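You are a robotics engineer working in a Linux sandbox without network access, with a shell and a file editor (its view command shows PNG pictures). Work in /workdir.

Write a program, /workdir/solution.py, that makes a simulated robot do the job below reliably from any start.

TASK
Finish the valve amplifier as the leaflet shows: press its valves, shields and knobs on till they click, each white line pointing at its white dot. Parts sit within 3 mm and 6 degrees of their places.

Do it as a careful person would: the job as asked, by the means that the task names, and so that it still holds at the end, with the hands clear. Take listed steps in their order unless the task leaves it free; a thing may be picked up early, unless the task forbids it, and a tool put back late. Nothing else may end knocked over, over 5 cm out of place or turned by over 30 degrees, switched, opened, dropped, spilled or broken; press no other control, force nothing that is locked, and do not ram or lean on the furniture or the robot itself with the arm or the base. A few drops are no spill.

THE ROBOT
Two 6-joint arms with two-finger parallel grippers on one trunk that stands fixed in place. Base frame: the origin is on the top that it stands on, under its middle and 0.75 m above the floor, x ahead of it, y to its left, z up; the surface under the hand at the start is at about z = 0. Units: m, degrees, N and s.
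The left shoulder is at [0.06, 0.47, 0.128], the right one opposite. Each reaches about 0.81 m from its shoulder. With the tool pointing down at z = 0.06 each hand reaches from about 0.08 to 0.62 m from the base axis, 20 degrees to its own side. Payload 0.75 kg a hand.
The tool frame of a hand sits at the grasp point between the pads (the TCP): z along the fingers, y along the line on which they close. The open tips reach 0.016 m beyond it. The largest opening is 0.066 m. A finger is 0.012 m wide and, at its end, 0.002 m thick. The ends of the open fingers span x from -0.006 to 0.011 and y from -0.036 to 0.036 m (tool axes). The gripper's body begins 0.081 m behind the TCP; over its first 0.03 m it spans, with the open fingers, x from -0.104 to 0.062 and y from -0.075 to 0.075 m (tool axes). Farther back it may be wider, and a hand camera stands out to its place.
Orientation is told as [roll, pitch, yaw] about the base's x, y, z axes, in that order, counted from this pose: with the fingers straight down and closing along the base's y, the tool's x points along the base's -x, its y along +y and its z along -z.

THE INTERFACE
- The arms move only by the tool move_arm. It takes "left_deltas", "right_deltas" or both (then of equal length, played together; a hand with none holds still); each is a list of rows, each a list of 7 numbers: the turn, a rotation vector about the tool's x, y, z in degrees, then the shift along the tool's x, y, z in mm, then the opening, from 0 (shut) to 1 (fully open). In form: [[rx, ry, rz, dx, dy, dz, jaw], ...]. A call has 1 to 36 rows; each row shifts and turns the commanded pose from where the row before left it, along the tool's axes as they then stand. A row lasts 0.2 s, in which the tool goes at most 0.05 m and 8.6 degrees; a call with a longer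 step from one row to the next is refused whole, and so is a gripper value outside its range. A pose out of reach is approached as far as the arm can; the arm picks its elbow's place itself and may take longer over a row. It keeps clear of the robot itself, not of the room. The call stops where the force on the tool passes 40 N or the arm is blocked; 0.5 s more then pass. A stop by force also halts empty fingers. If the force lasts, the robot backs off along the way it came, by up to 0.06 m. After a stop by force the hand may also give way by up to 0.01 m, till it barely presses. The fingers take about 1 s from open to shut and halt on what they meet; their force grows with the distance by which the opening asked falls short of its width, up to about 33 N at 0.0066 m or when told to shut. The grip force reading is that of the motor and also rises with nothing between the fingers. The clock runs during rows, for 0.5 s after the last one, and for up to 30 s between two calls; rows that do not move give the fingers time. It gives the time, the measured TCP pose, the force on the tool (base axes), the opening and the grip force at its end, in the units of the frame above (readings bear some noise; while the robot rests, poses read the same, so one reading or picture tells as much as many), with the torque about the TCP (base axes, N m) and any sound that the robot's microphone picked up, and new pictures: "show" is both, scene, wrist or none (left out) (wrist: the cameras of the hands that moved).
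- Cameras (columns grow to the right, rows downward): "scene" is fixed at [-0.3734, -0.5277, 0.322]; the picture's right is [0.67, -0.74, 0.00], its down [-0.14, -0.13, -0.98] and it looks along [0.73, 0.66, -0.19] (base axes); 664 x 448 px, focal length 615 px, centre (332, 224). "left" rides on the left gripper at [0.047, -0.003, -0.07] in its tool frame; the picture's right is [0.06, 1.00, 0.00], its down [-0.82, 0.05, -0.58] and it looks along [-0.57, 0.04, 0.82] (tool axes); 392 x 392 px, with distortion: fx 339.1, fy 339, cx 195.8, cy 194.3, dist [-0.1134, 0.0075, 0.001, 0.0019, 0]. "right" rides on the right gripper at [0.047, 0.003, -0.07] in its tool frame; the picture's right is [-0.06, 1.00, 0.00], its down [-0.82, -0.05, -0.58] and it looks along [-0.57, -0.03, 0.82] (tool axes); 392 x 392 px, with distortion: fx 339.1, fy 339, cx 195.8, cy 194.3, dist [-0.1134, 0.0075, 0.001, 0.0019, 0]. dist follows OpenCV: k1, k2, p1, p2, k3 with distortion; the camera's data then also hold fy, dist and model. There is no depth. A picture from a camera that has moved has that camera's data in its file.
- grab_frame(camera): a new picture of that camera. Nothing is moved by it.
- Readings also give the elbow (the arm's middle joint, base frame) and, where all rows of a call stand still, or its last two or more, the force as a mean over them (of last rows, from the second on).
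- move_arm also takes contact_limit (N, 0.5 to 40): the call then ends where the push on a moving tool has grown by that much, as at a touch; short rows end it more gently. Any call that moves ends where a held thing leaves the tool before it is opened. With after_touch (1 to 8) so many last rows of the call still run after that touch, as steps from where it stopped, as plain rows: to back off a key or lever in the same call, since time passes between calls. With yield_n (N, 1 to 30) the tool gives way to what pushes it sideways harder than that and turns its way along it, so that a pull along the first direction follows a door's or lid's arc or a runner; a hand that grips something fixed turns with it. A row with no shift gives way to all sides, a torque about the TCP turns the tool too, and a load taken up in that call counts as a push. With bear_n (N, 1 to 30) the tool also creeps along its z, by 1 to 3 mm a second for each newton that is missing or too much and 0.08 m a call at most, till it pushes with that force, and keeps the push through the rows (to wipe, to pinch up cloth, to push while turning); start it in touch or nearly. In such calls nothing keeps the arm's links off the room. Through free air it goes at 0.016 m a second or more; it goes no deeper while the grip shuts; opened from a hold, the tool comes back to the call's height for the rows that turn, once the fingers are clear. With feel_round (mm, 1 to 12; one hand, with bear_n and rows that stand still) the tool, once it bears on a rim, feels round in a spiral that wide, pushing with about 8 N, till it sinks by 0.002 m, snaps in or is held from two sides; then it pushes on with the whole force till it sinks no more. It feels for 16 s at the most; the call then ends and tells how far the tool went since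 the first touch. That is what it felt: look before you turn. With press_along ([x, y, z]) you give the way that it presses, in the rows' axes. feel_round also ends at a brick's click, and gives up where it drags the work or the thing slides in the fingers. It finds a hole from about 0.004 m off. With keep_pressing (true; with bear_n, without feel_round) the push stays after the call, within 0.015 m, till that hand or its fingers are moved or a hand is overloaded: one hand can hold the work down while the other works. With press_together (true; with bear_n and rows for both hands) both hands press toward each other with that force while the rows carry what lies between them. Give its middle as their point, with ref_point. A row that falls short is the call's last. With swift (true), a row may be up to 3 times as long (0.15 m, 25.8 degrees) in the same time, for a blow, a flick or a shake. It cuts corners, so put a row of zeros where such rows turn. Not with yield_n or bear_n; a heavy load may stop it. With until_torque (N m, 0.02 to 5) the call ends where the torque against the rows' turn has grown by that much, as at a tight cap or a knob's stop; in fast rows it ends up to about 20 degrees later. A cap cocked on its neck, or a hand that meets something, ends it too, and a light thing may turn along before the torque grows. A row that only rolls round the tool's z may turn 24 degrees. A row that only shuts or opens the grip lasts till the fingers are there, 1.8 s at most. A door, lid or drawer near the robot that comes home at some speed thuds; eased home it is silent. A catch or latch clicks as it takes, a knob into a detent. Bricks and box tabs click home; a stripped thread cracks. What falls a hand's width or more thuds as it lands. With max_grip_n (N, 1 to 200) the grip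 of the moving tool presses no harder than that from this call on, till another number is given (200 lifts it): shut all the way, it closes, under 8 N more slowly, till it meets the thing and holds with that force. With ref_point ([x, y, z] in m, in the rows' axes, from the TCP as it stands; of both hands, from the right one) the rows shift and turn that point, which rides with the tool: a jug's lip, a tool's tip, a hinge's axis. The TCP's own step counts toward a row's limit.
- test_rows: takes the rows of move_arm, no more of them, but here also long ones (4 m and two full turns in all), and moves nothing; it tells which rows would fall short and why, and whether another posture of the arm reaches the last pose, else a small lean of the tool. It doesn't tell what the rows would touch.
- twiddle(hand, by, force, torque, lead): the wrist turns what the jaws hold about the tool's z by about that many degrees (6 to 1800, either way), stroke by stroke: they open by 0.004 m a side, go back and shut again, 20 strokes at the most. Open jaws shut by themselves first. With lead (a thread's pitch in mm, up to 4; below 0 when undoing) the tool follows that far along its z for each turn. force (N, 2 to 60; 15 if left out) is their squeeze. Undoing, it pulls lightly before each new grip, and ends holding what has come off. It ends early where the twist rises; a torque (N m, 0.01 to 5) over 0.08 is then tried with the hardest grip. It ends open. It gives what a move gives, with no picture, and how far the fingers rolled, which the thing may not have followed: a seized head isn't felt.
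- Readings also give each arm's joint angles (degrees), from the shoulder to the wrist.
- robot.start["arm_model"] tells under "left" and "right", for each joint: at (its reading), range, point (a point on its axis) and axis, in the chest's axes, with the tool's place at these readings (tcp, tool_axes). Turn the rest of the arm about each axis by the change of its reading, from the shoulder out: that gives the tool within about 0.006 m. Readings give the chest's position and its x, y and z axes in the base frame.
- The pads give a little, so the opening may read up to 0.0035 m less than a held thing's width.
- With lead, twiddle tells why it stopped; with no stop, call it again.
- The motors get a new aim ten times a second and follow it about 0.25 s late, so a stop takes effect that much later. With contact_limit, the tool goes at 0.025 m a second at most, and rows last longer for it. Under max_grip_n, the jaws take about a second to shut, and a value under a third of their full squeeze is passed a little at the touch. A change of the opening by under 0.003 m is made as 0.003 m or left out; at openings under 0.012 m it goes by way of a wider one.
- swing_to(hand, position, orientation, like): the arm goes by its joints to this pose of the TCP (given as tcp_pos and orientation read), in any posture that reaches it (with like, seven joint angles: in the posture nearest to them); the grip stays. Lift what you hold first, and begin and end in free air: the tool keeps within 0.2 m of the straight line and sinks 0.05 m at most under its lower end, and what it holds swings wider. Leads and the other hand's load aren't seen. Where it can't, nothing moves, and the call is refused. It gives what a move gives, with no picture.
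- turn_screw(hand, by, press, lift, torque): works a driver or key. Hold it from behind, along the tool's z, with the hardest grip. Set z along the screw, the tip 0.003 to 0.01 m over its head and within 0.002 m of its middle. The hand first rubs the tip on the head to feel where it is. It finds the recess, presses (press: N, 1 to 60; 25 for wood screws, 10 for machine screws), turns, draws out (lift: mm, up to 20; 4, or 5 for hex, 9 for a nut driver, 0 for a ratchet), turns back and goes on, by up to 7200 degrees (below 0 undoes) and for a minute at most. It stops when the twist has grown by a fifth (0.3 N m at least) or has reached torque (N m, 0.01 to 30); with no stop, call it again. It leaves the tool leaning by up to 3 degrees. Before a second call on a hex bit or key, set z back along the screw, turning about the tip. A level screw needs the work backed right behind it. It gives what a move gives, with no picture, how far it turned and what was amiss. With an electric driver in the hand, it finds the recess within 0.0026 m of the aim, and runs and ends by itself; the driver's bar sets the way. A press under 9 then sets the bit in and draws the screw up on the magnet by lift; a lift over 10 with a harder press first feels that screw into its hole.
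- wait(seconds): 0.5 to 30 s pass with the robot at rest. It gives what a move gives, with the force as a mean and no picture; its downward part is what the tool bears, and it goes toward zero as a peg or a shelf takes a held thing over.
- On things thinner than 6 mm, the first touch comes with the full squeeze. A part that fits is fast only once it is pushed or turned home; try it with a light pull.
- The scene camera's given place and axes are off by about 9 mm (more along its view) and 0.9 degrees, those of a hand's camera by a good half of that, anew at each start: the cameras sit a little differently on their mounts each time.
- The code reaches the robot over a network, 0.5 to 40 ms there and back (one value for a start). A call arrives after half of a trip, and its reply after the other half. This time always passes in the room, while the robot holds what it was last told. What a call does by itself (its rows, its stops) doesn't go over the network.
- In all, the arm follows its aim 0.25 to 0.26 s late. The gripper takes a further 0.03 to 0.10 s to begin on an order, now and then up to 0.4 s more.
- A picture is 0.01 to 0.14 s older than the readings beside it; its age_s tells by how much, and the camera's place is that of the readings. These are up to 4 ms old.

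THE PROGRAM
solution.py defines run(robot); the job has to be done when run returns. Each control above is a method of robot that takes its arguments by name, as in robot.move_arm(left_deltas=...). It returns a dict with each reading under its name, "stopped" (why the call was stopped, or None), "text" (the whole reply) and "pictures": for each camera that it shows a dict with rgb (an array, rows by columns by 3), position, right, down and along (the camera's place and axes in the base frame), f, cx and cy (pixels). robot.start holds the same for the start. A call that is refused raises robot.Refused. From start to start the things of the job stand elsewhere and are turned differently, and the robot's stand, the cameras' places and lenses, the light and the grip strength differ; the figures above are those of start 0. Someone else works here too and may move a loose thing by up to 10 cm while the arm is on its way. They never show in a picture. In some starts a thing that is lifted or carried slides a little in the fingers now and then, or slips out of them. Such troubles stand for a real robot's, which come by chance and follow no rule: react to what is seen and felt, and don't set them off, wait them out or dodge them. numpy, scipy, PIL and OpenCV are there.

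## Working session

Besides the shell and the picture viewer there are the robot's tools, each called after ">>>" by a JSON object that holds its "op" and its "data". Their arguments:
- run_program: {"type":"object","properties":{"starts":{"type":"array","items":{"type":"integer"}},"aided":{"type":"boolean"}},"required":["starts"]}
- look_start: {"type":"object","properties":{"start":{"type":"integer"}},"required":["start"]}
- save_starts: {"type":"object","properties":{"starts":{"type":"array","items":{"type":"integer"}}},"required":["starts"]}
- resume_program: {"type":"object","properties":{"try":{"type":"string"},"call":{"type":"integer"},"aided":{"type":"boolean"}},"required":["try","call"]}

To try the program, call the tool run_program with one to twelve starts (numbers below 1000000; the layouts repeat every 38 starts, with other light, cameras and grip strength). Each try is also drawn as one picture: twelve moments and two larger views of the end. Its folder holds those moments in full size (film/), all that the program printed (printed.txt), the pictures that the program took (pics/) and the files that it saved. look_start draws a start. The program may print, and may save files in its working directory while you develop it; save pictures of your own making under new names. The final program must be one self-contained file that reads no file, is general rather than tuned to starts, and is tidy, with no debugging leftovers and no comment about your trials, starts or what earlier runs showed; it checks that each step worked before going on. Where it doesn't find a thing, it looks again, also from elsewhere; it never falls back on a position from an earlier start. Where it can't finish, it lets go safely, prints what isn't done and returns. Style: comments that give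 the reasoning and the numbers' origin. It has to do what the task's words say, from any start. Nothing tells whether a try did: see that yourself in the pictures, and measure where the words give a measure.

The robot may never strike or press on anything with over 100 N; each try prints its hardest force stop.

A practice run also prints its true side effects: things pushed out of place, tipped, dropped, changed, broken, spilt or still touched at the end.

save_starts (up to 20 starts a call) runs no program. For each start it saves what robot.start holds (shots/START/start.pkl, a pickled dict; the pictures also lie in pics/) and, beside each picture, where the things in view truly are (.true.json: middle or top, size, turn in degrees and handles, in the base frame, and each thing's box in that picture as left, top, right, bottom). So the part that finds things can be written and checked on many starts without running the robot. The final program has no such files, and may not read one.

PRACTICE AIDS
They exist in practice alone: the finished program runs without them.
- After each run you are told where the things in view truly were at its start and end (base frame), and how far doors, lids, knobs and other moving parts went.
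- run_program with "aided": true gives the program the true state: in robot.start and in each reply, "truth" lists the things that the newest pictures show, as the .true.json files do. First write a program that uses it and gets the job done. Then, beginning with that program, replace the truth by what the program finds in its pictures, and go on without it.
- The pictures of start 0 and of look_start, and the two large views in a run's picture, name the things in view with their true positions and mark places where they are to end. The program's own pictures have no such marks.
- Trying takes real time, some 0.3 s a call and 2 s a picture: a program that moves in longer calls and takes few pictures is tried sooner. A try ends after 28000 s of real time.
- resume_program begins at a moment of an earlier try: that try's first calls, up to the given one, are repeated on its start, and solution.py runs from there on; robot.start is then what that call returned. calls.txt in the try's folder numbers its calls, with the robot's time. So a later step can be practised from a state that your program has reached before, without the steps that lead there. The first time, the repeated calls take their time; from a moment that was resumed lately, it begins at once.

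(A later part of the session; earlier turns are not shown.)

```bash
cd /workdir; cat src/d_find.py
```

```text
# --------------------------------------------------------------------------- finding things by their outlines

FLAT_SIZE, FLAT_FOCAL = 432, 340.0
RED, BLACK, GLINT = range(3)


def ramp(x, low, high):
    return np.clip((x - low) / (high - low), 0, 1)


def blur(image, pixels):
    return cv2.GaussianBlur(np.float32(image), (0, 0), pixels)


def slopes(image):
    return [cv2.Scharr(image, -1, *order, scale=1 / 32) for order in ((1, 0), (0, 1))]


def packed(*layers):
    """Maps are kept as whole thousandths, which halves the memory that they take."""
    return (np.dstack(layers) * 1000).astype(np.int16)


def unpacked(values):
    return values * np.float32(0.001)


class Evidence:
    """What a view says of outlines, in a picture without distortion. `edges` holds their direction at twice
    its angle, with a strength relative to the surroundings so that light and shade count alike. `cues` holds
    how red, black and glinting it is, and `depth` how far off a known thing bars the sight."""

    def __init__(self, view, screens):
        self.view, self.camera = view, view.camera
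        rays = square(FLAT_SIZE, 1 / FLAT_FOCAL) + UP
        uv = view.project(rays, Pose()).astype(np.float32)
        picture = np.log(cv2.remap(view.rgb, uv, None, cv2.INTER_CUBIC, borderMode=cv2.BORDER_REPLICATE) + np.float32(20))
        smooth = blur(picture, 0.7)
        gx, gy = slopes(smooth)
        (gxx, gxy), (_, gyy) = slopes(gx), slopes(gy)
        # With the curvature added, a thin line answers in its middle, as a step does.
        xx, yy, xy = gx * gx + gxx * gxx + gxy * gxy, gy * gy + gyy * gyy + gxy * gxy, gx * gy + gxy * (gxx + gyy)
        power, lines = (xx + yy).mean(-1), np.dstack([(xx - yy).mean(-1), 2 * xy.mean(-1)])
        # Slopes under 0.015 a pixel are grain.
        self.edges = packed(lines / (0.5 * power + blur(power, 3) + 0.015 ** 2)[..., None])

        depth = np.full((FLAT_SIZE // 3,) * 2, 9.0)
        for screen in screens:
            depth = np.minimum(depth, screen.depth(self.camera.p, rays[1::3, 1::3] @ self.camera.R.T))
        depth = cv2.resize(depth, (FLAT_SIZE,) * 2, interpolation=cv2.INTER_NEAREST) * view.inside(uv, 3)
        for sign in (1, -1):
            corners = np.array([[(x, sign * (view.width / 2 + y), z) for x in (least, most) for y in (inner, outer)]
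                                for z, least, most, inner, outer in FINGER[2:]])
            for piece in zip(corners, corners[1:]):
                hull = cv2.convexHull(self.pixels(view.tool @ np.vstack(piece)).astype(np.int32))
                cv2.fillConvexPoly(depth, hull, 0)
                cv2.polylines(depth, [hull], True, 0, 8)
        self.depth = packed(depth)

        # Pins, mica and the chrome cap glint: they have strong edges in more than one direction.
        glint = np.sqrt(np.maximum(blur(power, 4) - np.linalg.norm(blur(lines, 4), axis=-1), 0) / 2)
        light = smooth.max(-1)
        self.cues = packed(ramp(smooth[..., 0] - smooth[..., 1], 0.35, 0.7),
                           ramp(np.percentile(light[depth > 0], 70) - light, 0.3, 0.8), ramp(glint, 0.025, 0.065))
        # Green and blue tell white from the red base as well as from the black one.
        self.white = packed(picture[..., 1:].mean(-1))[..., 0]

    def pixels(self, points):
        P = self.camera.local(points)
        return P[..., :2] / np.maximum(P[..., 2:], 1e-3) * FLAT_FOCAL + (FLAT_SIZE - 1) / 2

    def at(self, layers, points):
        return unpacked(sample(layers, self.pixels(points)))

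    def shows(self, points, depth=None):
        free = self.at((self.depth if depth is None else depth)[..., 0], points)
        return free > np.abs(self.camera.local(points)[..., 2] - 3 * MM)

    def uncovered(self, others):
        """Where in the picture there is none of the other parts."""
        free = np.ones(self.white.shape, np.uint8)
        for part in others:
            if self.camera.local(part.pose.p)[2] > part.kind.length:
                cv2.fillConvexPoly(free, cv2.convexHull(self.pixels(part.pose @ part.kind.skin).astype(np.int32)), 0)
        return cv2.erode(free, None)[..., None]

    def widened(self, pixels, others, with_cues=True):
        """Edges with depth, and cues. They are spread out, for poses that are still some pixels off, and lack
        what other parts account for."""
        free = self.uncovered(others)
        edges = self.edges * free
        if pixels > 0.5:
            edges = blur(edges, pixels) * np.float32(np.hypot(1, pixels / 1.1))
            edges /= np.maximum(unpacked(cv2.magnitude(*cv2.split(edges))), 1)[..., None]
        cues = blur(self.cues * free, max(pixels, 1)).astype(np.int16) if with_cues else None
        return np.dstack([edges.astype(np.int16), self.depth]), cues


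def pieces(corners, length=4.5):
    """Cuts a line through corners (mm) into pieces of about a length."""
    corners = np.asarray(corners, float)
    runs = [along(a, b, 2 + int(np.linalg.norm(b - a) / length)) for a, b in zip(corners, corners[1:])]
    return np.vstack([np.stack([run[:-1], run[1:]], 1) for run in runs])


def ring(x, y, z, radius):
    angles = np.linspace(0, 2 * np.pi, 1 + 2 * max(4, int(0.7 * radius)))
    return pieces(np.c_[x + radius * np.cos(angles), y + radius * np.sin(angles), z + 0 * angles], 99)


def oblong(x, y, z):
    return pieces([(-x, -y, z), (x, -y, z), (x, y, z), (-x, y, z), (-x, -y, z)], 6)


class Shape:
    """An outline that can be laid over pictures. Its pose is a middle and a direction: for the things that
    lie flat on the table that of their x axis. `strength` is how well each piece shows as a rule."""

    free, spots = np.array([1, 1, 0]), ()

    def __init__(self, lines, strength=0.7):
        self.lines, self.strength = lines * MM, np.full(len(lines), strength, np.float32)
        self.lever = np.linalg.norm(self.lines, axis=-1).mean()
        # The pieces' weights for each 5 degrees of the eye's elevation.
        self.weights = np.tile(self.strength, (37, 1))

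    def frames(self, directions, to_eye):
        up = np.broadcast_to(UP, directions.shape)
        return np.stack([directions, np.cross(up, directions), up], -1)

    def score(self, camera, maps, middles, directions, stride):
        """For each pose: the length of outline, in pixels, that a view bears out less half of what it should,
        and the length that it can see. Rough poses are tried with every few pieces, and more leniently."""
        to_eye = unit(camera.p - middles)
        frames = self.frames(directions, to_eye)
        elevation = np.arcsin(np.sum(frames[..., 2] * to_eye, -1).clip(-1, 1)) / DEG
        placed = np.concatenate([camera.R.T @ frames, camera.local(middles)[..., None]], -1).astype(np.float32)

        def project(points):
            x, y, z = placed.transpose(1, 0, 2) @ np.c_[points, np.ones(len(points))].T.astype(np.float32)
            z = np.maximum(z, 10 * MM)
            return x / z * FLAT_FOCAL + (FLAT_SIZE - 1) / 2, y / z * FLAT_FOCAL + (FLAT_SIZE - 1) / 2, z

        def read(layers, u, v):
            return [unpacked(layer) for layer in cv2.split(cv2.remap(layers, u, v, cv2.INTER_LINEAR))]

        (u0, v0, z), (u1, v1, _) = project(self.lines[::stride, 0]), project(self.lines[::stride, 1])
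        du, dv = u1 - u0, v1 - v0
        straight, slanted, depth = read(maps[0], (u0 + u1) / 2, (v0 + v1) / 2)
        length = np.sqrt(du * du + dv * dv) + 1e-6
        edge = np.maximum((straight * (dv * dv - du * du) - 2 * slanted * du * dv) / (length * length), -0.3)
        weight = self.weights[np.round(elevation / 5).astype(int) + 18, ::stride] * length * (depth > z - 5 * MM)
        gain = stride * np.sum(weight * (edge - self.strength[::stride] / (1 + stride)), 1)
        seen = stride * weight.sum(1)
        if len(self.spots):
            cue, worth, steepest = self.spots[:, 3:].T
            u, v, z = project(self.spots[:, :3])
            weight = worth * MM * FLAT_FOCAL / z * (read(maps[0], u, v)[2] > z - 5 * MM) * (elevation[:, None] < steepest)
            gain += np.sum(weight * (np.choose(cue.astype(int), read(maps[1], u, v)) - 0.55), 1)
            seen += weight.sum(1)
        return gain, seen


class Kind(Shape):
    """A kind of part: a solid of revolution, given in mm from its foot. Its direction is that of its axis, and
    its outline's x faces the eye.
    body: cylinders (from height, to height, radius) that the hand has to respect
    holds: where it may be pinched (from height, to height, cost)
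    opaque: frusta (height, radius, height, radius) that hide what lies behind them
    flanks: frusta with a strength
    rims: (height, radius, strength)
    grain: (from height, to height, radius, strength) where shading and highlights run along the axis
    spots: (x, y, height, cue, worth in mm of outline, greatest elevation from which it shows)
    line: the white line's ends (radius, height, radius, height) and its width"""

    free = np.ones(3)

    def __init__(self, name, wanted, body, holds, opaque, flanks, rims, grain, spots=(), line=None):
        length = body[-1][1]
        self.name, self.wanted, self.holds = name, wanted, holds
        self.length, self.radius = length * MM, max(radius for _, _, radius in body) * MM
        self.body = np.array(body) - [length / 2, length / 2, 0]
        self.skin = np.vstack([ring(0, 0, h, r)[:, 0] for low, high, r in self.body
                               for h in np.linspace(low, high, 2 + int((high - low) / 10))]) * MM
        groups = [(pieces([(0, sign * r0, h0), (0, sign * r1, h1)]), strength)
                  for h0, r0, h1, r1, strength in flanks for sign in (1, -1)]
        groups += [(ring(0, 0, h, r), strength) for h, r, strength in rims]
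        low, high, radius, strength = grain
        groups += [(pieces(radius * heading(angle * DEG) + np.outer([low, high], UP), 9), strength)
                   for angle in (-42, -13, 13, 42)]
        lines = np.vstack([group for group, _ in groups])
        super().__init__(lines - UP * length / 2, [strength for group, strength in groups for _ in group])
        self.spots = np.array([(x * MM, y * MM, (h - length / 2) * MM, *rest) for x, y, h, *rest in spots])
        if line:
            r0, h0, r1, h1, width = np.array(line) * MM
            self.line, self.line_width = along(EX * r0 + UP * h0, EX * r1 + UP * h1, 10) - UP * self.length / 2, width
            self.line_faces = UP if h0 == h1 else EX
        _, slope, rise = unit(lines[:, 1] - lines[:, 0]).T
        for weights, elevation in zip(self.weights, np.arange(-90, 91, 5) * DEG):
            sight = np.array([np.cos(elevation), 0, np.sin(elevation)])
            x, y, z = np.moveaxis(lines[:, :1] + np.arange(1, length)[:, None] * sight, -1, 0)
            for h0, r0, h1, r1 in opaque:
                inside = (z > h0 + 0.5) & (z < h1 - 0.5) & (np.hypot(x, y) < np.interp(z, (h0, h1), (r0, r1)) - 0.7)
                weights[inside.any(1)] = 0
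            # A cone's flank is its outline only when seen from the side, and the same goes for the grain.
            weights[(rise > 0.1) & (np.abs(slope * sight[2]) > 0.3)] = 0
            weights[(rise > 0.1) & (lines[:, 0, 0] * abs(sight[2]) > 0.75 * lines[:, 0, 0])] = 0

    def frames(self, directions, to_eye):
        across = unit(np.cross(directions, to_eye))
        return np.stack([np.cross(across, directions), across, directions], -1)


def valve(name, length, base, mica, colour, worth):
    """From the foot up: spigot and pins, the base, glass with two mica discs, and a chrome cap."""
    socle, cone = (13, 14.9, base, 14.9), (length - 9.6, 12.5, length, 3.9)
    return Kind(name, 2,
                body=[(0, 13, 4), (13, base, 14.7), (base, length - 8, 13.8), (length - 8, length - 4, 8.5),
                      (length - 4, length, 4)],
                holds=[(base + 5, length - 14, 0), (16, base - 3, 0.5), (4, 9, 6)],
                opaque=[(0, 4, 13, 4), socle, (mica, 5, length - 20, 5), (length - 16, 11.5, *cone[:2]), cone],
                flanks=[(*socle, 0.8), (2, 9.4, 11, 9.4, 0.5), (2, 3.5, 11, 3.5, 0.5),
                        (base + 2, 14.1, length - 10, 14.1, 0.4), (*cone, 0.3)],
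                rims=[(13.5, 14.7, 0.65), (base, 14.9, 0.5), (mica, 12.2, 0.75), (length - 21, 12.1, 0.4),
                      (length - 16.3, 12.6, 0.45), (*cone[:2], 0.4), (*cone[2:], 0.35)],
                grain=(mica + 3, length - 23, 14, 0.36),
                spots=[(0, 0, length - 13, GLINT, 25, 91), (0, 0, 7, GLINT, 25, 30), (0, 0, mica - 2, GLINT, 12, 50)]
                + [(x, y, (13 + base) / 2, colour, worth, 68) for x, y in ((14, 0), (11, -9), (11, 9))],
                line=(15, 16, 15, base - 3, 3.1))


# All measures below were taken from hand camera pictures of the things in known places.
SHORT, TALL = VALVES = valve("short valve", 69, 30.3, 38.4, RED, 18), valve("tall valve", 95, 33.3, 42, BLACK, 3)
SHIELD = Kind("shield", 2, body=[(0, 76, 18.2)], holds=[(20, 64, 0)], opaque=[(0, 18, 76, 18)],
              flanks=[(2, 18, 74, 18, 0.85)], rims=[(0.3, 18.1, 0.7), (76, 16.9, 0.7), (76, 8.7, 0.7)],
              grain=(6, 70, 18, 0.36))
KNOB = Kind("knob", 3, body=[(0, 2.6, 11.7), (2.6, 18, 10.3)], holds=[(8, 12, 0)],
            opaque=[(0, 11.8, 2.6, 11.8), (0, 10.3, 17.5, 10.3)],
            flanks=[(0, 11.9, 2.6, 11.9, 0.7), (4, 10.4, 17, 10.4, 0.8)],
            rims=[(0.3, 11.9, 0.7), (17.8, 10.1, 0.6)], grain=(5.5, 15, 10.3, 0.36),
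            spots=[(0, 0, 9, BLACK, 12, 91), (0, -6, 9, BLACK, 10, 91), (0, 6, 9, BLACK, 10, 91)],
            line=(1.5, 18, 9, 18, 2.6))

FOAM_TOP = 23.5 * MM
HOLES = np.array([(x, y) for x in (-31, 31) for y in (-35, 35)]) * MM
VALVE_BOARD = Shape(np.vstack([oblong(56, 65.5, 23), oblong(62.5, 72.5, 8)] + [ring(*hole / MM, 23, 5.5) for hole in HOLES]))
KNOB_BOARD = Shape(oblong(65, 80, 8))
# The leaflet's edge and the frames of its pictures, as (across, up the sheet); it leans back by 30 degrees.
LEAFLET = Shape(np.vstack([pieces([(u, w / 2 - 98, w * 0.866) for u, w in line], 14) for line in (
    [(-210, 7), (210, 7), (210, 305), (-210, 305), (-210, 7)], [(-201, 145), (201, 145)],
    [(-201, 13), (201, 13), (201, 275), (-201, 275), (-201, 13)], [(-100.5, 13), (-100.5, 275)])]), 0.5)


def total_score(shape, evidences, maps, middles, directions, stride=1):
    gain, seen = np.zeros((2, len(middles)))
    for evidence, picture in zip(evidences, maps):
        x, y, z = evidence.camera.local(middles).T
        near = np.flatnonzero(np.maximum(np.abs(x), np.abs(y)) < 0.6 * z + 1.5 * shape.lever)
        for chunk in np.array_split(near, len(near) // 700 + 1) if len(near) else []:
            more = shape.score(evidence.camera, picture, middles[chunk], directions[chunk], stride)
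            gain[chunk] += more[0]
            seen[chunk] += more[1]
    return gain, seen


def distinct(gain, middles, directions, lever, apart, count):
    """The indices of the best poses that are not the same pose over again."""
    keys, kept = np.c_[middles, directions * lever], []
    left = np.argsort(-gain)[:200 * count]
    while len(left) and len(kept) < count:
        kept.append(left[0])
        left = left[np.sum((keys[left] - keys[left[0]]) ** 2, axis=1) > apart ** 2]
    return kept


def fit(shape, evidences, middles, directions, doubt, rng, count, others=()):
    """Climbs from rough poses, each within `doubt` of the truth if it is the right one, by random steps on
    ever sharper edges, and drops the poorer ones on the way. Gives (gain, seen, middle, direction), best first."""
    while True:
        maps = [e.widened(0.55 * doubt * FLAT_FOCAL / max(e.camera.p[2] - middles[0, 2], 0.15), others, len(shape.spots))
                for e in evidences]
        stride = 3 if doubt > 3 * MM else 2 if doubt > 1.5 * MM else 1
        gain, seen = total_score(shape, evidences, maps, middles, directions, stride)
        kept = distinct(gain, middles, directions, shape.lever, 1.5 * doubt + 2 * MM, count)
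        middles, directions, each = middles[kept], directions[kept], np.arange(len(kept))
        if doubt < 0.2 * MM:
            return list(zip(gain[kept], seen[kept], middles, directions))
        tries = int(np.clip(1000 / len(kept), 16, 120))
        for size in doubt * np.array([0.6, 0.45, 0.3]):
            steps = rng.normal(0, size, (2, len(kept), tries, 3)) * shape.free
            steps[:, :, 0] = 0
            moved, turned = middles[:, None] + steps[0], unit(directions[:, None] + steps[1] / shape.lever)
            gain, _ = total_score(shape, evidences, maps, moved.reshape(-1, 3), turned.reshape(-1, 3), stride)
            best = gain.reshape(len(kept), tries).argmax(1)
            middles, directions = moved[each, best], turned[each, best]
        doubt, count, maps = doubt / 2, max(count // 2, min(count, 4)), None


def find_flat(shape, evidences, low, high, yaws, rng):
    """The pose of a thing that lies flat somewhere between two corners, or None."""
    count = int(np.prod(np.subtract(high, low)) * np.ptp(yaws) * shape.lever / (7 * MM) ** 3)
    middles = np.c_[rng.uniform(low, high, (count, 2)), np.zeros(count)]
    gain, seen, middle, direction = fit(shape, evidences, middles, heading(rng.uniform(*yaws, count)), 6 * MM, rng, 60)[0]
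    return Pose(axes_from(UP, direction), middle) if gain > 0.07 * max(seen, 500) else None


class Part:
    """A loose or fitted part. Its pose lies at its middle, z along its axis and, once `lined`, x toward its
    white line. `quality` tells how well the pictures bear that out."""

    def __init__(self, kind, middle, axis):
        self.kind, self.pose = kind, Pose(axes_from(axis, EX), middle)
        self.lined, self.fitted, self.quality = False, False, 0.0

    def solid(self):
        return Stack(self.pose, self.kind.body)

    def upright(self):
        return self.pose.R[2, 2] > np.cos(12 * DEG)

    def rests(self, scene):
        """Whether it touches something without being inside it. A spigot may be in a hole."""
        gaps = room(scene.solids(self), self.pose @ self.kind.skin, 10 * MM)
        return gaps.min() < 4 * MM and gaps[np.hypot(*self.kind.skin[:, :2].T) > 5 * MM].min() > -5 * MM


def resting_poses(kind, evidences, scene, low, high, rng):
    """Random poses in which a part might lie, stand or lean between two corners, whose heights are those
    of the ground. Its first spot is put only where the views agree on that spot's cue."""
    ahead = kind.spots[0, 2] if len(kind.spots) else 0
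    least, most = np.add(low, UP * 6 * MM), np.add(high, UP * (kind.length / 2 + ahead + 5 * MM))
    places = rng.uniform(least, most, (int(np.prod(most - least) / (4.5 * MM) ** 3), 3))
    if len(kind.spots):
        cue, shown = np.zeros((2, len(places)))
        for evidence in evidences:
            layer = (evidence.cues * evidence.uncovered(scene.parts))[..., int(kind.spots[0, 3])]
            shows = evidence.shows(places)
            cue += shows * evidence.at(blur(layer, 3), places)
            shown += shows
        places = places[np.argsort((0.5 - cue) / (shown + 1))[:3000]]
    places = places[room(scene.solids(), places) > 0.5 * kind.radius]
    count = 150000 if len(kind.spots) else 300000
    mode = rng.choice(3, count, p=[0.5, 0.1, 0.4])
    rise = np.choose(mode, [rng.normal(0, 0.06, count), rng.choice([1, 1, -1], count), rng.uniform(-0.4, 1, count)])
    level = np.sqrt(1 - rise ** 2)
    directions = heading(rng.uniform(0, 2 * np.pi, count)) * level[:, None] + rise[:, None] * UP
    middles = rng.choice(places, count) + rng.normal(0, 1.5 * MM, (count, 3)) - ahead * directions
    lowest = middles[:, 2] - np.abs(rise) * kind.length / 2 - level * kind.radius
    kept = (lowest > low[2] - 8 * MM) & (lowest < high[2] + 5 * MM)
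    return middles[kept], directions[kept]


def find_parts(kinds, evidences, scene, low, high, rng):
    """Adds missing parts to the scene, the surest first, since each then accounts for what it covers."""
    while set(kinds) & set(scene.missing()):
        known, pool = len(scene.parts), []
        for kind in kinds:
            if kind in scene.missing():
                poses = resting_poses(kind, evidences, scene, low, high, rng)
                pool += [Part(kind, *found[2:]) for found in fit(kind, evidences, *poses, 5 * MM, rng, 400, scene.parts)]
        while True:
            maps = [evidence.widened(0, scene.parts) for evidence in evidences]
            scores = [(*np.ravel(total_score(part.kind, evidences, maps, part.pose.p[None], part.pose.R[None, :, 2])), part)
                      for part in pool if part.kind in scene.missing() and part.rests(scene)]
            gain, seen, part = max(scores, key=lambda score: score[0], default=(0, 1, None))
            if gain < max(40, 0.04 * seen):
                break
            part.quality = gain / seen
            scene.parts.append(part)
        if len(scene.parts) == known:
            break


def aligned(kind, pose, evidence, reach, others=()):
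    """The pose shifted across the line of sight so that it suits one view best, and how well it then does."""
    for step, pixels in ((reach / 8, 1), (reach / 40, 0)):
        middles = pose.p + square(17, step).reshape(-1, 3) @ axes_from(pose.p - evidence.camera.p, EX).T
        directions = np.tile(pose.R[:, 2], (len(middles), 1))
        gain, seen = total_score(kind, [evidence], [evidence.widened(pixels, others)], middles, directions)
        best = np.argmax(gain - np.linalg.norm(middles - pose.p, axis=1) / MM)
        pose = Pose(pose.R, middles[best])
    return pose, gain[best] / (seen[best] + 30)


def line_contrast(kind, pose, evidence, angles, offset=0.0, others=()):
    """For the white line turned to each angle about the pose's z: how well a view shows both of its edges,
    and the share of it that is in sight."""
    axes = pose.R @ turns(UP, angles)
    middles, across = pose.p + np.einsum("aij,kj->aki", axes, kind.line + EY * offset), axes[:, None, :, 1]
    sight = unit(evidence.camera.p - middles)
    shows = evidence.shows(middles, evidence.depth * evidence.uncovered(others))
    shows &= np.sum(sight * (axes @ kind.line_faces)[:, None], -1) > 0.12
    shows &= np.abs(np.sum(sight * across, -1)) < 0.8
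    blurred = 1.2 * evidence.view.pixel_size(pose.p)
    steps = [evidence.at(evidence.white, middles + side * across * (kind.line_width / 2 - blurred))
             - evidence.at(evidence.white, middles + side * across * (kind.line_width / 2 + blurred)) for side in (1, -1)]
    contrast = np.sqrt(np.sqrt(np.maximum(steps[0], 0) * np.maximum(steps[1], 0)))
    return (contrast * shows).sum(1) / np.maximum(shows.sum(1), 3), shows.mean(1)


def summit(angles, values):
    """The middle of the highest peak."""
    offsets = wrapped(angles - angles[values.argmax()])
    weights = np.maximum(values - 0.8 * values.max(), 1e-9) * (np.abs(offsets) < 15 * DEG)
    return angles[values.argmax()] + weights @ offsets / weights.sum()


def find_line(kind, pose, evidences, others):
    """Looks all round a part for its white line, which unlike a highlight stays put from view to view.
    Gives the line's angle about the pose's z, and by how much it outdoes anything else."""
    angles, total, views = np.arange(360) * DEG, 0, 0
    for evidence in evidences:
        contrast, share = line_contrast(kind, aligned(kind, pose, evidence, 1.5 * MM, others)[0], evidence, angles, 0, others)
        total, views = total + contrast * np.minimum(2 * share, 1), views + np.minimum(2 * share, 1)
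    clarity = total / (views + 0.5)
    return summit(angles, clarity), clarity.max() - np.roll(clarity, -clarity.argmax())[25:-25].max()


def line_turn(kind, pose, evidence):
    """By how much a part's line is turned from the pose's x in one close view, and how well it shows.
    A knob's line tells that by its own direction, wherever its middle may be."""
    angles = np.arange(-22, 22.1, 0.5) * DEG
    offsets = np.arange(-2, 2.1, 0.1) * MM if kind is KNOB else [0]
    contrast = np.max([line_contrast(kind, pose, evidence, angles, offset)[0] for offset in offsets], 0)
    return summit(angles, contrast ** 4), contrast.max()


def refit(part, evidences, others, rng):
    """Fits a part anew, either way round, and looks for its line. True if the views leave no doubt."""
    kind = part.kind

    def near(middle, axis, spread):
        middles = middle + rng.normal(0, spread, (2000, 3))
        directions = unit(axis + rng.normal(0, 2 * spread / kind.lever, (2000, 3)))
        return fit(kind, evidences, middles, directions, 3 * MM, rng, 24, others)[0]

    first = near(part.pose.p, part.pose.R[:, 2], 4 * MM)
    (gain, seen, middle, axis), (second, *_) = sorted([first, near(first[2], -first[3], 2 * MM)], key=lambda found: -found[0])
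    # What nearly stands does stand: at a slant it would fall.
    part.pose, part.quality = Pose(axes_from(UP if axis[2] > np.cos(6 * DEG) else axis, EX), middle), gain / (seen + 100)
    part.margin, part.line = gain - second, None  # DEV
    if kind is SHIELD or not part.upright():
        return gain - second > 40
    angle, clarity = find_line(kind, part.pose, evidences, others)
    part.line = angle, clarity  # DEV
    part.pose, part.lined = part.pose @ Pose(turn(UP * angle)), clarity > 0.2
    return part.lined
```

```bash
cd /workdir; cat src/e_plan.py; cat x_dev.py
```

```text
# --------------------------------------------------------------------------- how to hold a part and where to put it

ROLLS = np.arange(0, 360, 15) * DEG
PAD_MIDDLE = 2 * MM
MOVE_COST = 3.0


def grip_poses(grips):
    """The tool's pose in the part's frame for grips (height on the axis that is pinched, how far beyond the
    TCP that is, the tool's angle from the axis, its roll about the axis, the fingers' gap before they shut)."""
    height, beyond, pitch, roll, _ = np.moveaxis(grips, -1, 0)
    R = turns(UP, roll) @ turns(EY, pitch + np.pi)
    return Pose(R, height[..., None] * UP - PAD_MIDDLE * R[..., 0] - beyond[..., None] * R[..., 2])


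def grip_width(kind, grips):
    return 2 * MM * kind.body[np.minimum(np.searchsorted(kind.body[:, 1], grips[..., 0] / MM), len(kind.body) - 1), 2]


def grip_opening(kind, grips):
    return grip_width(kind, grips) + 2 * grips[..., 4]


def hand_points(tools, openings):
    """The centres of the hand's balls for an array of tool poses and openings, and their radii."""
    shut, spread = hand_balls(0), hand_balls(1) - hand_balls(0)
    local = shut[:, :3] + openings[..., None, None] * spread[:, :3]
    return local @ np.swapaxes(tools.R, -1, -2) + tools.p[..., None, :], shut[:, 3]


def holding_cost(kind, grips):
    """How poor grips are in themselves: infinite where the hand would be in the part's way."""
    height, beyond, pitch, _, gap = np.moveaxis(grips, -1, 0)
    points, radii = hand_points(grip_poses(grips), grip_width(kind, grips))
    free = (Stack(Pose(), kind.body).distance(points) - radii * 1.15).min(-1) > -1.8 * MM
    low, high, price = np.transpose(kind.holds) * [[MM], [MM], [1]]
    held = height[..., None] + kind.length / 2
    cost = np.where((held >= low - 1e-6) & (held <= high + 1e-6), price, np.inf).min(-1)
    # Near the tips the pads are narrow, and a part that lies across them is held by little.
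    cost = cost + np.sin(pitch) ** 2 * (np.maximum(beyond - 4 * MM, 0) / (5 * MM)) ** 2 + cramped(gap)
    return np.where(free & (beyond > -6 * MM) & (beyond < 13 * MM) & (gap < 10 * MM), cost, np.inf)


def cramped(clearance):
    return (np.maximum(5 * MM - clearance, 0) / (2.5 * MM)) ** 2


def way_out(tools):
    """The way up that doesn't take the fingers toward what lies between them."""
    closing = tools.R[..., 1]
    return unit(UP - closing[..., 2:] * closing)


def reach_cost(arm, tools, rise):
    """How awkward an array of tool poses are for an arm to get into and to rise out of."""
    q, high = arm.solve(tools), arm.solve(tools.shifted(way_out(tools) * rise))
    spare = np.minimum(range_left(q), range_left(high))
    tilt = np.arccos(-tools.R[..., 2, 2].clip(-1, 1))
    # A stretched arm is imprecise, and so is one that works at the end of a joint's range.
    cost = (tilt / (38 * DEG)) ** 2 + (np.maximum(47 * DEG - q[..., 2], 0) / (9 * DEG)) ** 2
    cost += (np.maximum(9 * DEG - spare, 0) / (6 * DEG)) ** 2
    cost += (np.maximum(np.abs(q[..., 3]) - 90 * DEG, 0) / (30 * DEG)) ** 2
    for barred in arm.barred:
        cost += 20 * (np.abs(q - barred).max(-1) < 12 * DEG)
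    folded = q[..., 2] > 125 * DEG
    cost[folded] += cramped(own_room(arm, q[folded], tools[folded]))
    return np.where((spare > 2 * DEG) & (tilt < 70 * DEG) & (np.abs(q - high).max(-1) < 40 * DEG), cost, np.inf)


def hand_room(solids, tools, openings):
    """The room that the hand has in a list of poses, and a little way out of them."""
    points, radii = hand_points(tools, openings)
    points, body = np.stack([points, points + way_out(tools)[:, None] * 22 * MM]), radii > 0
    return np.minimum(room(solids, points[..., ~body, :], 5 * MM).min(axis=(0, 2)),
                      (room(solids, points[..., body, :], 40 * MM) - radii[body]).min(axis=(0, 2)))


class Place:
    """Somewhere to take a part from or to put it. `entry` is how far it has to be lowered after it first
    meets something; `onward` is, for each roll about its axis, the cost of what would be left to do."""

    def __init__(self, pose, entry=0.0, final=False):
        self.pose, self.entry, self.final = pose, entry, final
        self.onward = np.zeros(len(ROLLS))

    def rolled(self):
        return self.pose @ Pose(turns(UP, ROLLS), np.zeros((len(ROLLS), 3)))

    def costs(self, arms, solids, tools, openings):
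        """The cost of an array of tool poses for each arm, and the room that they have."""
        cost = np.array([reach_cost(arm, tools, self.entry + 25 * MM) for arm in arms])
        usable = cost.min(0) < np.inf
        clearance = np.full(usable.shape, -np.inf)
        if usable.any():
            clearance[usable] = hand_room(solids, tools[usable], np.broadcast_to(openings, usable.shape)[usable])
        return cost * (2 if self.final else 1) + cramped(clearance), clearance


Plan = namedtuple("Plan", "cost room part arm grip place")


def grip_grid(kind):
    """A kind's usable grips, by rolls and all else, and what each costs in itself."""
    heights = [h for low, high, _ in kind.holds for h in np.linspace(low, high, 1 + int((high - low) / 11))]
    grips = np.array([(h * MM - kind.length / 2, beyond * MM, pitch * DEG, 0, 4 * MM) for h in heights
                      for beyond in (2, 9) for pitch in range(-130, 131, 10)])
    cost = holding_cost(kind, grips)
    return grips[cost < np.inf] + ROLLS[:, None, None] * np.eye(5)[3], cost[cost < np.inf]


def plan_move(arms, solids, part, goal, stops, rng):
    """The first move of the cheapest way to bring a part to its goal, if need be with stops where it is put
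    down and taken anew, or by the other hand."""
    kind, here = part.kind, Place(part.pose, 25 * MM)
    grips, holding = grip_grid(kind)
    tools, openings = grip_poses(grips), grip_opening(kind, grips)

    def table(place):
        """Costs by the part's roll at the place, by arm, and by grip."""
        cost = place.costs(arms, solids, place.pose @ tools, openings)[0]
        return np.array([np.roll(cost, -k, axis=1) for k in range(len(ROLLS))])

    def unseen(grips, place):
        """In the last move the hand's camera should face a valve's white line."""
        aside, over = np.abs(wrapped(grips[..., 3] - np.pi)) / (30 * DEG), np.maximum(grips[..., 2], 0) / (7 * DEG)
        return (place.final and kind in VALVES) * np.minimum(aside ** 2 + over ** 2, 8)

    places = [goal] + stops
    tables = [table(place) + unseen(grips, place) for place in places]
    for stop in stops:
        stop.onward = np.full(len(ROLLS), np.inf)
    for _ in range(3):
        ahead = np.min([(costs + place.onward[:, None, None, None]).min(0) for place, costs in zip(places, tables)], 0)
        for stop, costs in zip(stops, tables[1:]):
            stop.onward = (costs + ahead + holding).min(axis=(1, 2, 3)) + MOVE_COST

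    # Only a part that stands upright keeps its roll when the fingers shut.
    direct = kind is SHIELD or (part.lined and part.upright())
    first, options = table(here)[0] + holding, []
    for place, costs in list(zip(places, tables))[0 if direct else 1:]:
        total = first + costs + place.onward[:, None, None, None]
        for side, arm in enumerate(arms):
            roll, *index = np.unravel_index(total[:, side].argmin(), total[:, side].shape)
            options.append((total[:, side].min(), len(options), arm, grips[tuple(index)], place, roll))

    def polished(cost, _, arm, grip, place, roll):
        """Tight spots lie between the grid's steps."""
        for size in (1, 1, 0.7, 0.5, 0.3):
            tried = grip + rng.normal(0, size, (120, 5)) * [3 * MM, 3 * MM, 6 * DEG, 7 * DEG, 1.5 * MM]
            tried[0] = grip
            held, opened = grip_poses(tried), grip_opening(kind, tried)
            taking, room_here = here.costs([arm], solids, part.pose @ held, opened)
            putting, room_there = place.costs([arm], solids, place.rolled()[roll] @ held, opened)
            total = taking[0] + putting[0] + holding_cost(kind, tried) + unseen(tried, place) + place.onward[roll]
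            best = total.argmin()
            grip = tried[best]
        return Plan(total[best], min(room_here[best], room_there[best], grip[4]), part, arm, grip, place)

    plans = [polished(*option) for option in sorted(options)[:4] if option[0] < np.inf]
    return min(plans, key=lambda plan: plan.cost, default=Plan(np.inf, -np.inf, part, None, None, None))


def top_push(arms, solids, part, opening):
    """The arm and the tool pose with which the fingertips best stand on a part's top."""
    grips = np.array([(part.kind.length / 2, FINGER[-1, 0], pitch * DEG, roll, 0)
                      for pitch in (0, -12, 12, -24, 24) for roll in ROLLS])
    tools = part.pose @ grip_poses(grips)
    costs = Place(part.pose, final=True).costs(arms, solids, tools, np.array(opening))[0]
    side, best = np.unravel_index(costs.argmin(), costs.shape)
    return arms[side], tools[best]


def goal_place(amp, kind, index):
    """A valve's base sits on its socket, a shield on the deck, a knob 1.3 mm above it."""
    if kind is KNOB:
        xy, foot, line, entry = SHAFTS[index], DECK + 1.3 * MM, SHAFT_DOT, 12.5 * MM
    elif kind is SHIELD:
        xy, foot, line, entry = SOCKETS[index], DECK - 0.7 * MM, EX, 70 * MM
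    else:
        xy, foot, line, entry = SOCKETS[index], SOCKET_TOP - 13 * MM, SOCKET_DOT, 13 * MM
    goal = Place(amp @ Pose(axes_from(UP, line), np.r_[xy, foot + kind.length / 2]), entry, final=True)
    if kind is not SHIELD:
        goal.onward[1:] = np.inf
    return goal


def free_holes(scene, part):
    """A valve can stand only in a hole of its board."""
    if not scene.valve_board:
        return []
    others = [other.solid() for other in scene.parts if other is not part]
    poses = [scene.valve_board @ Pose(p=np.r_[hole, FOAM_TOP - 13 * MM + part.kind.length / 2]) for hole in HOLES]
    return [Place(pose, 13 * MM) for pose in poses if room(others, pose @ part.kind.skin).min() > 4 * MM]


def level_places(scene, part, standing, bare, rng, count=7):
    """Free places where a part can stand, on the table or the knobs' board, or lie on the table."""
    kind, solids, places = part.kind, scene.solids(part), []
    for _ in range(400):
        axis = UP if standing else heading(rng.uniform(0, 7))
        floor = rng.choice([0, 8 * MM]) if standing else 0
        middle = np.r_[rng.uniform([0.14, -0.33], [0.46, 0.33]) + scene.amp.p[:2] * [0, 1], floor]
        # All round it the ground is level and nothing stands near.
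        around = middle + heading(ROLLS) * (kind.radius + 8 * MM)
        around = np.vstack([around + (axis - axis * UP) * kind.length * end for end in (-0.5, 0, 0.5)])
        level = np.abs(room(solids, around + UP * 12 * MM) - 12 * MM).max() < 0.5 * MM
        if level and (floor or bare(around)):
            places.append(Place(Pose(axes_from(axis, EX), middle + UP * (kind.length / 2 if standing else kind.radius))))
        if len(places) == count:
            break
    return places


import sys,pickle,time,traceback,resource
np.set_printoptions(precision=2,suppress=True,linewidth=200)
NAMES={'short valve':'short valve','tall valve':'tall valve','shield':'valve shield','knob':'pointer knob'}
class Dev(Job):
    def __init__(s,robot):
        super().__init__(robot);s.V=[];s.L=[];s.T={};s.G=None;s.tag='cal';s.t0=time.process_time();s.truth=[];s.acc=[];s.nset=0
        look=s.driver.look
        def mylook(arm):
            v=look(arm);v.n=len(s.V);s.truth=s.driver.reply.get('truth',[])
            for t in s.truth:
                if t['name']=='valve amplifier': s.T['amp']=t
                if t['name'] in('valve amplifier','valve board','knob board','amplifier leaflet'):
                    u=s.U.setdefault(t['name'],t)
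                    if np.linalg.norm(np.subtract(u['centre'],t['centre']))>.0025 or abs(u['yaw']-t['yaw'])>1.5: s.P('  MOVED',t['name'],np.subtract(t['centre'],u['centre'])/MM,t['yaw']-u['yaw']);s.U[t['name']]=t
            s.V.append(dict(side=v.arm.side,q=v.q,width=v.width,tag=s.tag,t=s.driver.reply['clock'],truth=[t for t in s.truth if t['name'] in NAMES.values() or 'board' in t['name'] or t['name']=='valve amplifier'],part=s.part and s.part.kind.name,held=s.part and (s.held.R,s.held.p),
                 parts=[(p.kind.name,p.pose.R,p.pose.p) for p in s.scene.parts],
                 pic=dict(jpg=cv2.imencode('.jpg',v.rgb,[1,97,cv2.IMWRITE_JPEG_SAMPLING_FACTOR,cv2.IMWRITE_JPEG_SAMPLING_FACTOR_444])[1],f=v.focal[0],fy=v.focal[1],cx=v.centre[0],cy=v.centre[1],dist=v.dist)))
            return v
        s.driver.look=mylook;s.M=[];follow=s.driver.follow;s.f=open('log.txt','w')
        def myfollow(arm,path,**o):
            q0=s.driver.joints(arm);t0=s.driver.reply['clock'];ok=False
            try: follow(arm,path,**o);ok=True
            finally: s.M.append(dict(side=arm.side,q0=q0,path=np.array(path),trim=arm.trim.copy(),q1=s.driver.joints(arm),ok=ok,t0=t0,t1=s.driver.reply['clock'],who=sys._getframe(1).f_code.co_name,who2=sys._getframe(2).f_code.co_name,F=s.load(arm),held=s.part is not None,w=s.driver.width(arm)))
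        s.driver.follow=myfollow;send=s.driver.send;receive=s.driver.receive
        def mysend(arm,*a,**o):
            try: send(arm,*a,**o)
            except Stopped as e:
                s.P('  STOP',[f.name for f in traceback.extract_stack()[-7:-1] if f.name not in('follow','myfollow','play')],str(e)[:110],(s.driver.joints(arm)/DEG).round(),arm.in_step);raise
        s.driver.send=mysend
        def myreceive(r):
            receive(r);h=r.get('heard')
            if h:
                s.acc.append('<%s>'%h)
                if str(h)!='snap': s.P('  HEARD',h)
        s.driver.receive=myreceive;s.U={}
    def load(s,arm): return np.array(s.driver.reply.get(arm.side+'_mean force',s.driver.reply[arm.side+'_ft_force']))
    def P(s,*a): print('%4.0f %3d'%(s.driver.reply['clock'],len(s.V)),*a,flush=True,file=s.f)
    def cmp(s,kind,pose,line=True):
        T=[t for t in s.truth if t['name']==NAMES[kind.name]]
        if not T or s.G is None: return ''
        t=min(T,key=lambda t:np.linalg.norm(s.G@np.array(t['centre'])-pose.p));o='e%.1f,%.1f,%.1f t%.0f/%d'%(*((pose.p-s.G@np.array(t['centre']))/MM),np.arccos(pose.R[2,2].clip(-1,1))/DEG,t['tilt'])
        if line and t['tilt']<15 and kind is not SHIELD: o+=' y%.1f'%(wrapped(yaw_of(pose)-yaw_of(s.G)-(t['yaw']-(135 if kind is KNOB else 90))*DEG)/DEG)
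        return o
    def hl(s,tag):
        s.tag=tag;v=s.driver.look(s.arm);return '[%s w%.1f %s]'%(tag,v.width/MM,s.cmp(s.part.kind,v.tool@s.held))
    def calibrate_arms(s):
        super().calibrate_arms();t=s.T.get('amp');s.P('cal',s.scene.amp.p,'cpu %.0f'%(time.process_time()-s.t0))
        if t: s.G=s.scene.amp@flat_pose(*t['centre'][:2],t['yaw']*DEG).inv()
    def survey(s):
        s.tag='survey';super().survey();sc=s.scene;s.P('survey',[int(bool(x)) for x in(sc.leaflet,sc.valve_board,sc.knob_board)],' '.join('%s%.0f:%.2f'%(p.kind.name[:3],np.arccos(p.pose.R[2,2].clip(-1,1))/DEG,p.quality) for p in sc.parts if not p.fitted),'MISSING' if sc.missing() else '','cpu %.0f'%(time.process_time()-s.t0))
    def search(s,*a):
        s.tag='search';s.P('search');super().search(*a);s.P('searched',[k.name for k in s.scene.missing()])
    def examine(s,part):
        tag=s.tag;s.tag='examine';n=len(s.V);r=super().examine(part);s.tag=tag
        s.P('examine',part.kind.name,(part.pose.p/MM).round(),'n',len(s.V)-n,'q%.2f f%.0f'%(part.quality,getattr(part,'margin',0)),'l%.2f'%part.line[1] if getattr(part,'line',None) else '',s.cmp(part.kind,part.pose),'' if r else 'GONE');return r
    def press(s,tool):
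        super().press(tool);s.acc.append('d%s'%((s.driver.tool(s.arm).p-tool.p)/MM).round(1))
        if s.part: s.acc.append(s.hl('pressed'))
    def push_home(s,part):
        s.acc=[]
        try: super().push_home(part)
        finally: s.tag='pushed';s.driver.look(s.arm);s.P('   push',s.arm.side,' '.join(s.acc),s.cmp(part.kind,part.pose));s.acc=[]
    def withdraw(s,*a):
        if s.part: s.acc.append(s.hl('closed'))
        super().withdraw(*a)
        if s.part: s.acc.append(s.hl('lifted'))
    def take(s,part,grip):
        s.tag='pre';s.acc=[]
        try: super().take(part,grip)
        finally: s.P('  ',' '.join(s.acc))
    def lower(s,*a):
        if s.tag!='line': s.acc.append(s.hl('hover'))
        super().lower(*a)
    def straighten(s,*a):
        s.tag='line';super().straighten(*a)
    def release(s,*a):
        if s.tag!='pressed': s.acc.append(s.hl('down'))
        super().release(*a)
    def put(s,place,opening):
        part=s.part;s.acc=[];s.tag='put'
        try: super().put(place,opening)
        finally: s.P('  ',' '.join(s.acc));s.acc=[]
        s.tag='after';s.driver.look(s.arm);s.P('  put',s.cmp(part.kind,part.pose,place.final),'CLICKED' if s.unheard()<0 else '')
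    def note(s,w,*a):
        if w=='plan':
            p=a[0];g=p.grip
            s.P('plan',p.part.kind.name,'NONE' if g is None else '%s c%.1f r%.1f h%.0f b%.0f p%.0f roll%.0f g%.1f > %s %s'%(p.arm.side,p.cost,p.room/MM,(g[0]+p.part.kind.length/2)/MM,g[1]/MM,g[2]/DEG,g[3]/DEG,g[4]/MM,'GOAL' if p.place.final else 'UP' if p.place.pose.R[2,2]>.9 else 'LIE',(p.place.pose.p/MM).round()),'cpu %.0f'%(time.process_time()-s.t0))
        elif w=='pre': s.acc.append('pre%.2f'%a[0])
        elif w=='low': s.acc.append('%.0f:%.1f'%(a[0]/MM,a[1]/MM))
        elif w=='press': s.acc.append('F%d:%.0f'%(a[0],s.load(s.arm)[2]))
        elif w=='line': s.acc.append('[L%.1f c%.2f %s]'%(a[1]/DEG,a[2],s.cmp(s.part.kind,a[0].tool@s.held)))
        else:
            s.P(w,*a);s.nset+=1
            if s.nset>5 or s.driver.reply['clock']>4500: raise RuntimeError('too many setbacks')
    def dump(s):
        sc=s.scene;f=lambda p:p and (p.R,p.p)
        pickle.dump(dict(arms={a.side:dict(a.__dict__,command=None,nominal_mount=f(a.nominal_mount)) for a in s.arms},amp=f(sc.amp),G=f(s.G),V=s.V,M=s.M,flats=[f(p) for p in(sc.valve_board,sc.knob_board,sc.leaflet)]),open('log.pkl','wb'))
def run(robot):
    j=Dev(robot)
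    try: j.work()
    except Exception: j.P(traceback.format_exc()[-700:])
    j.dump();print('END fitted',sum(p.fitted for p in j.scene.parts),'cpu %.0f'%(time.process_time()-j.t0),'MB',resource.getrusage(0).ru_maxrss//1024)
```

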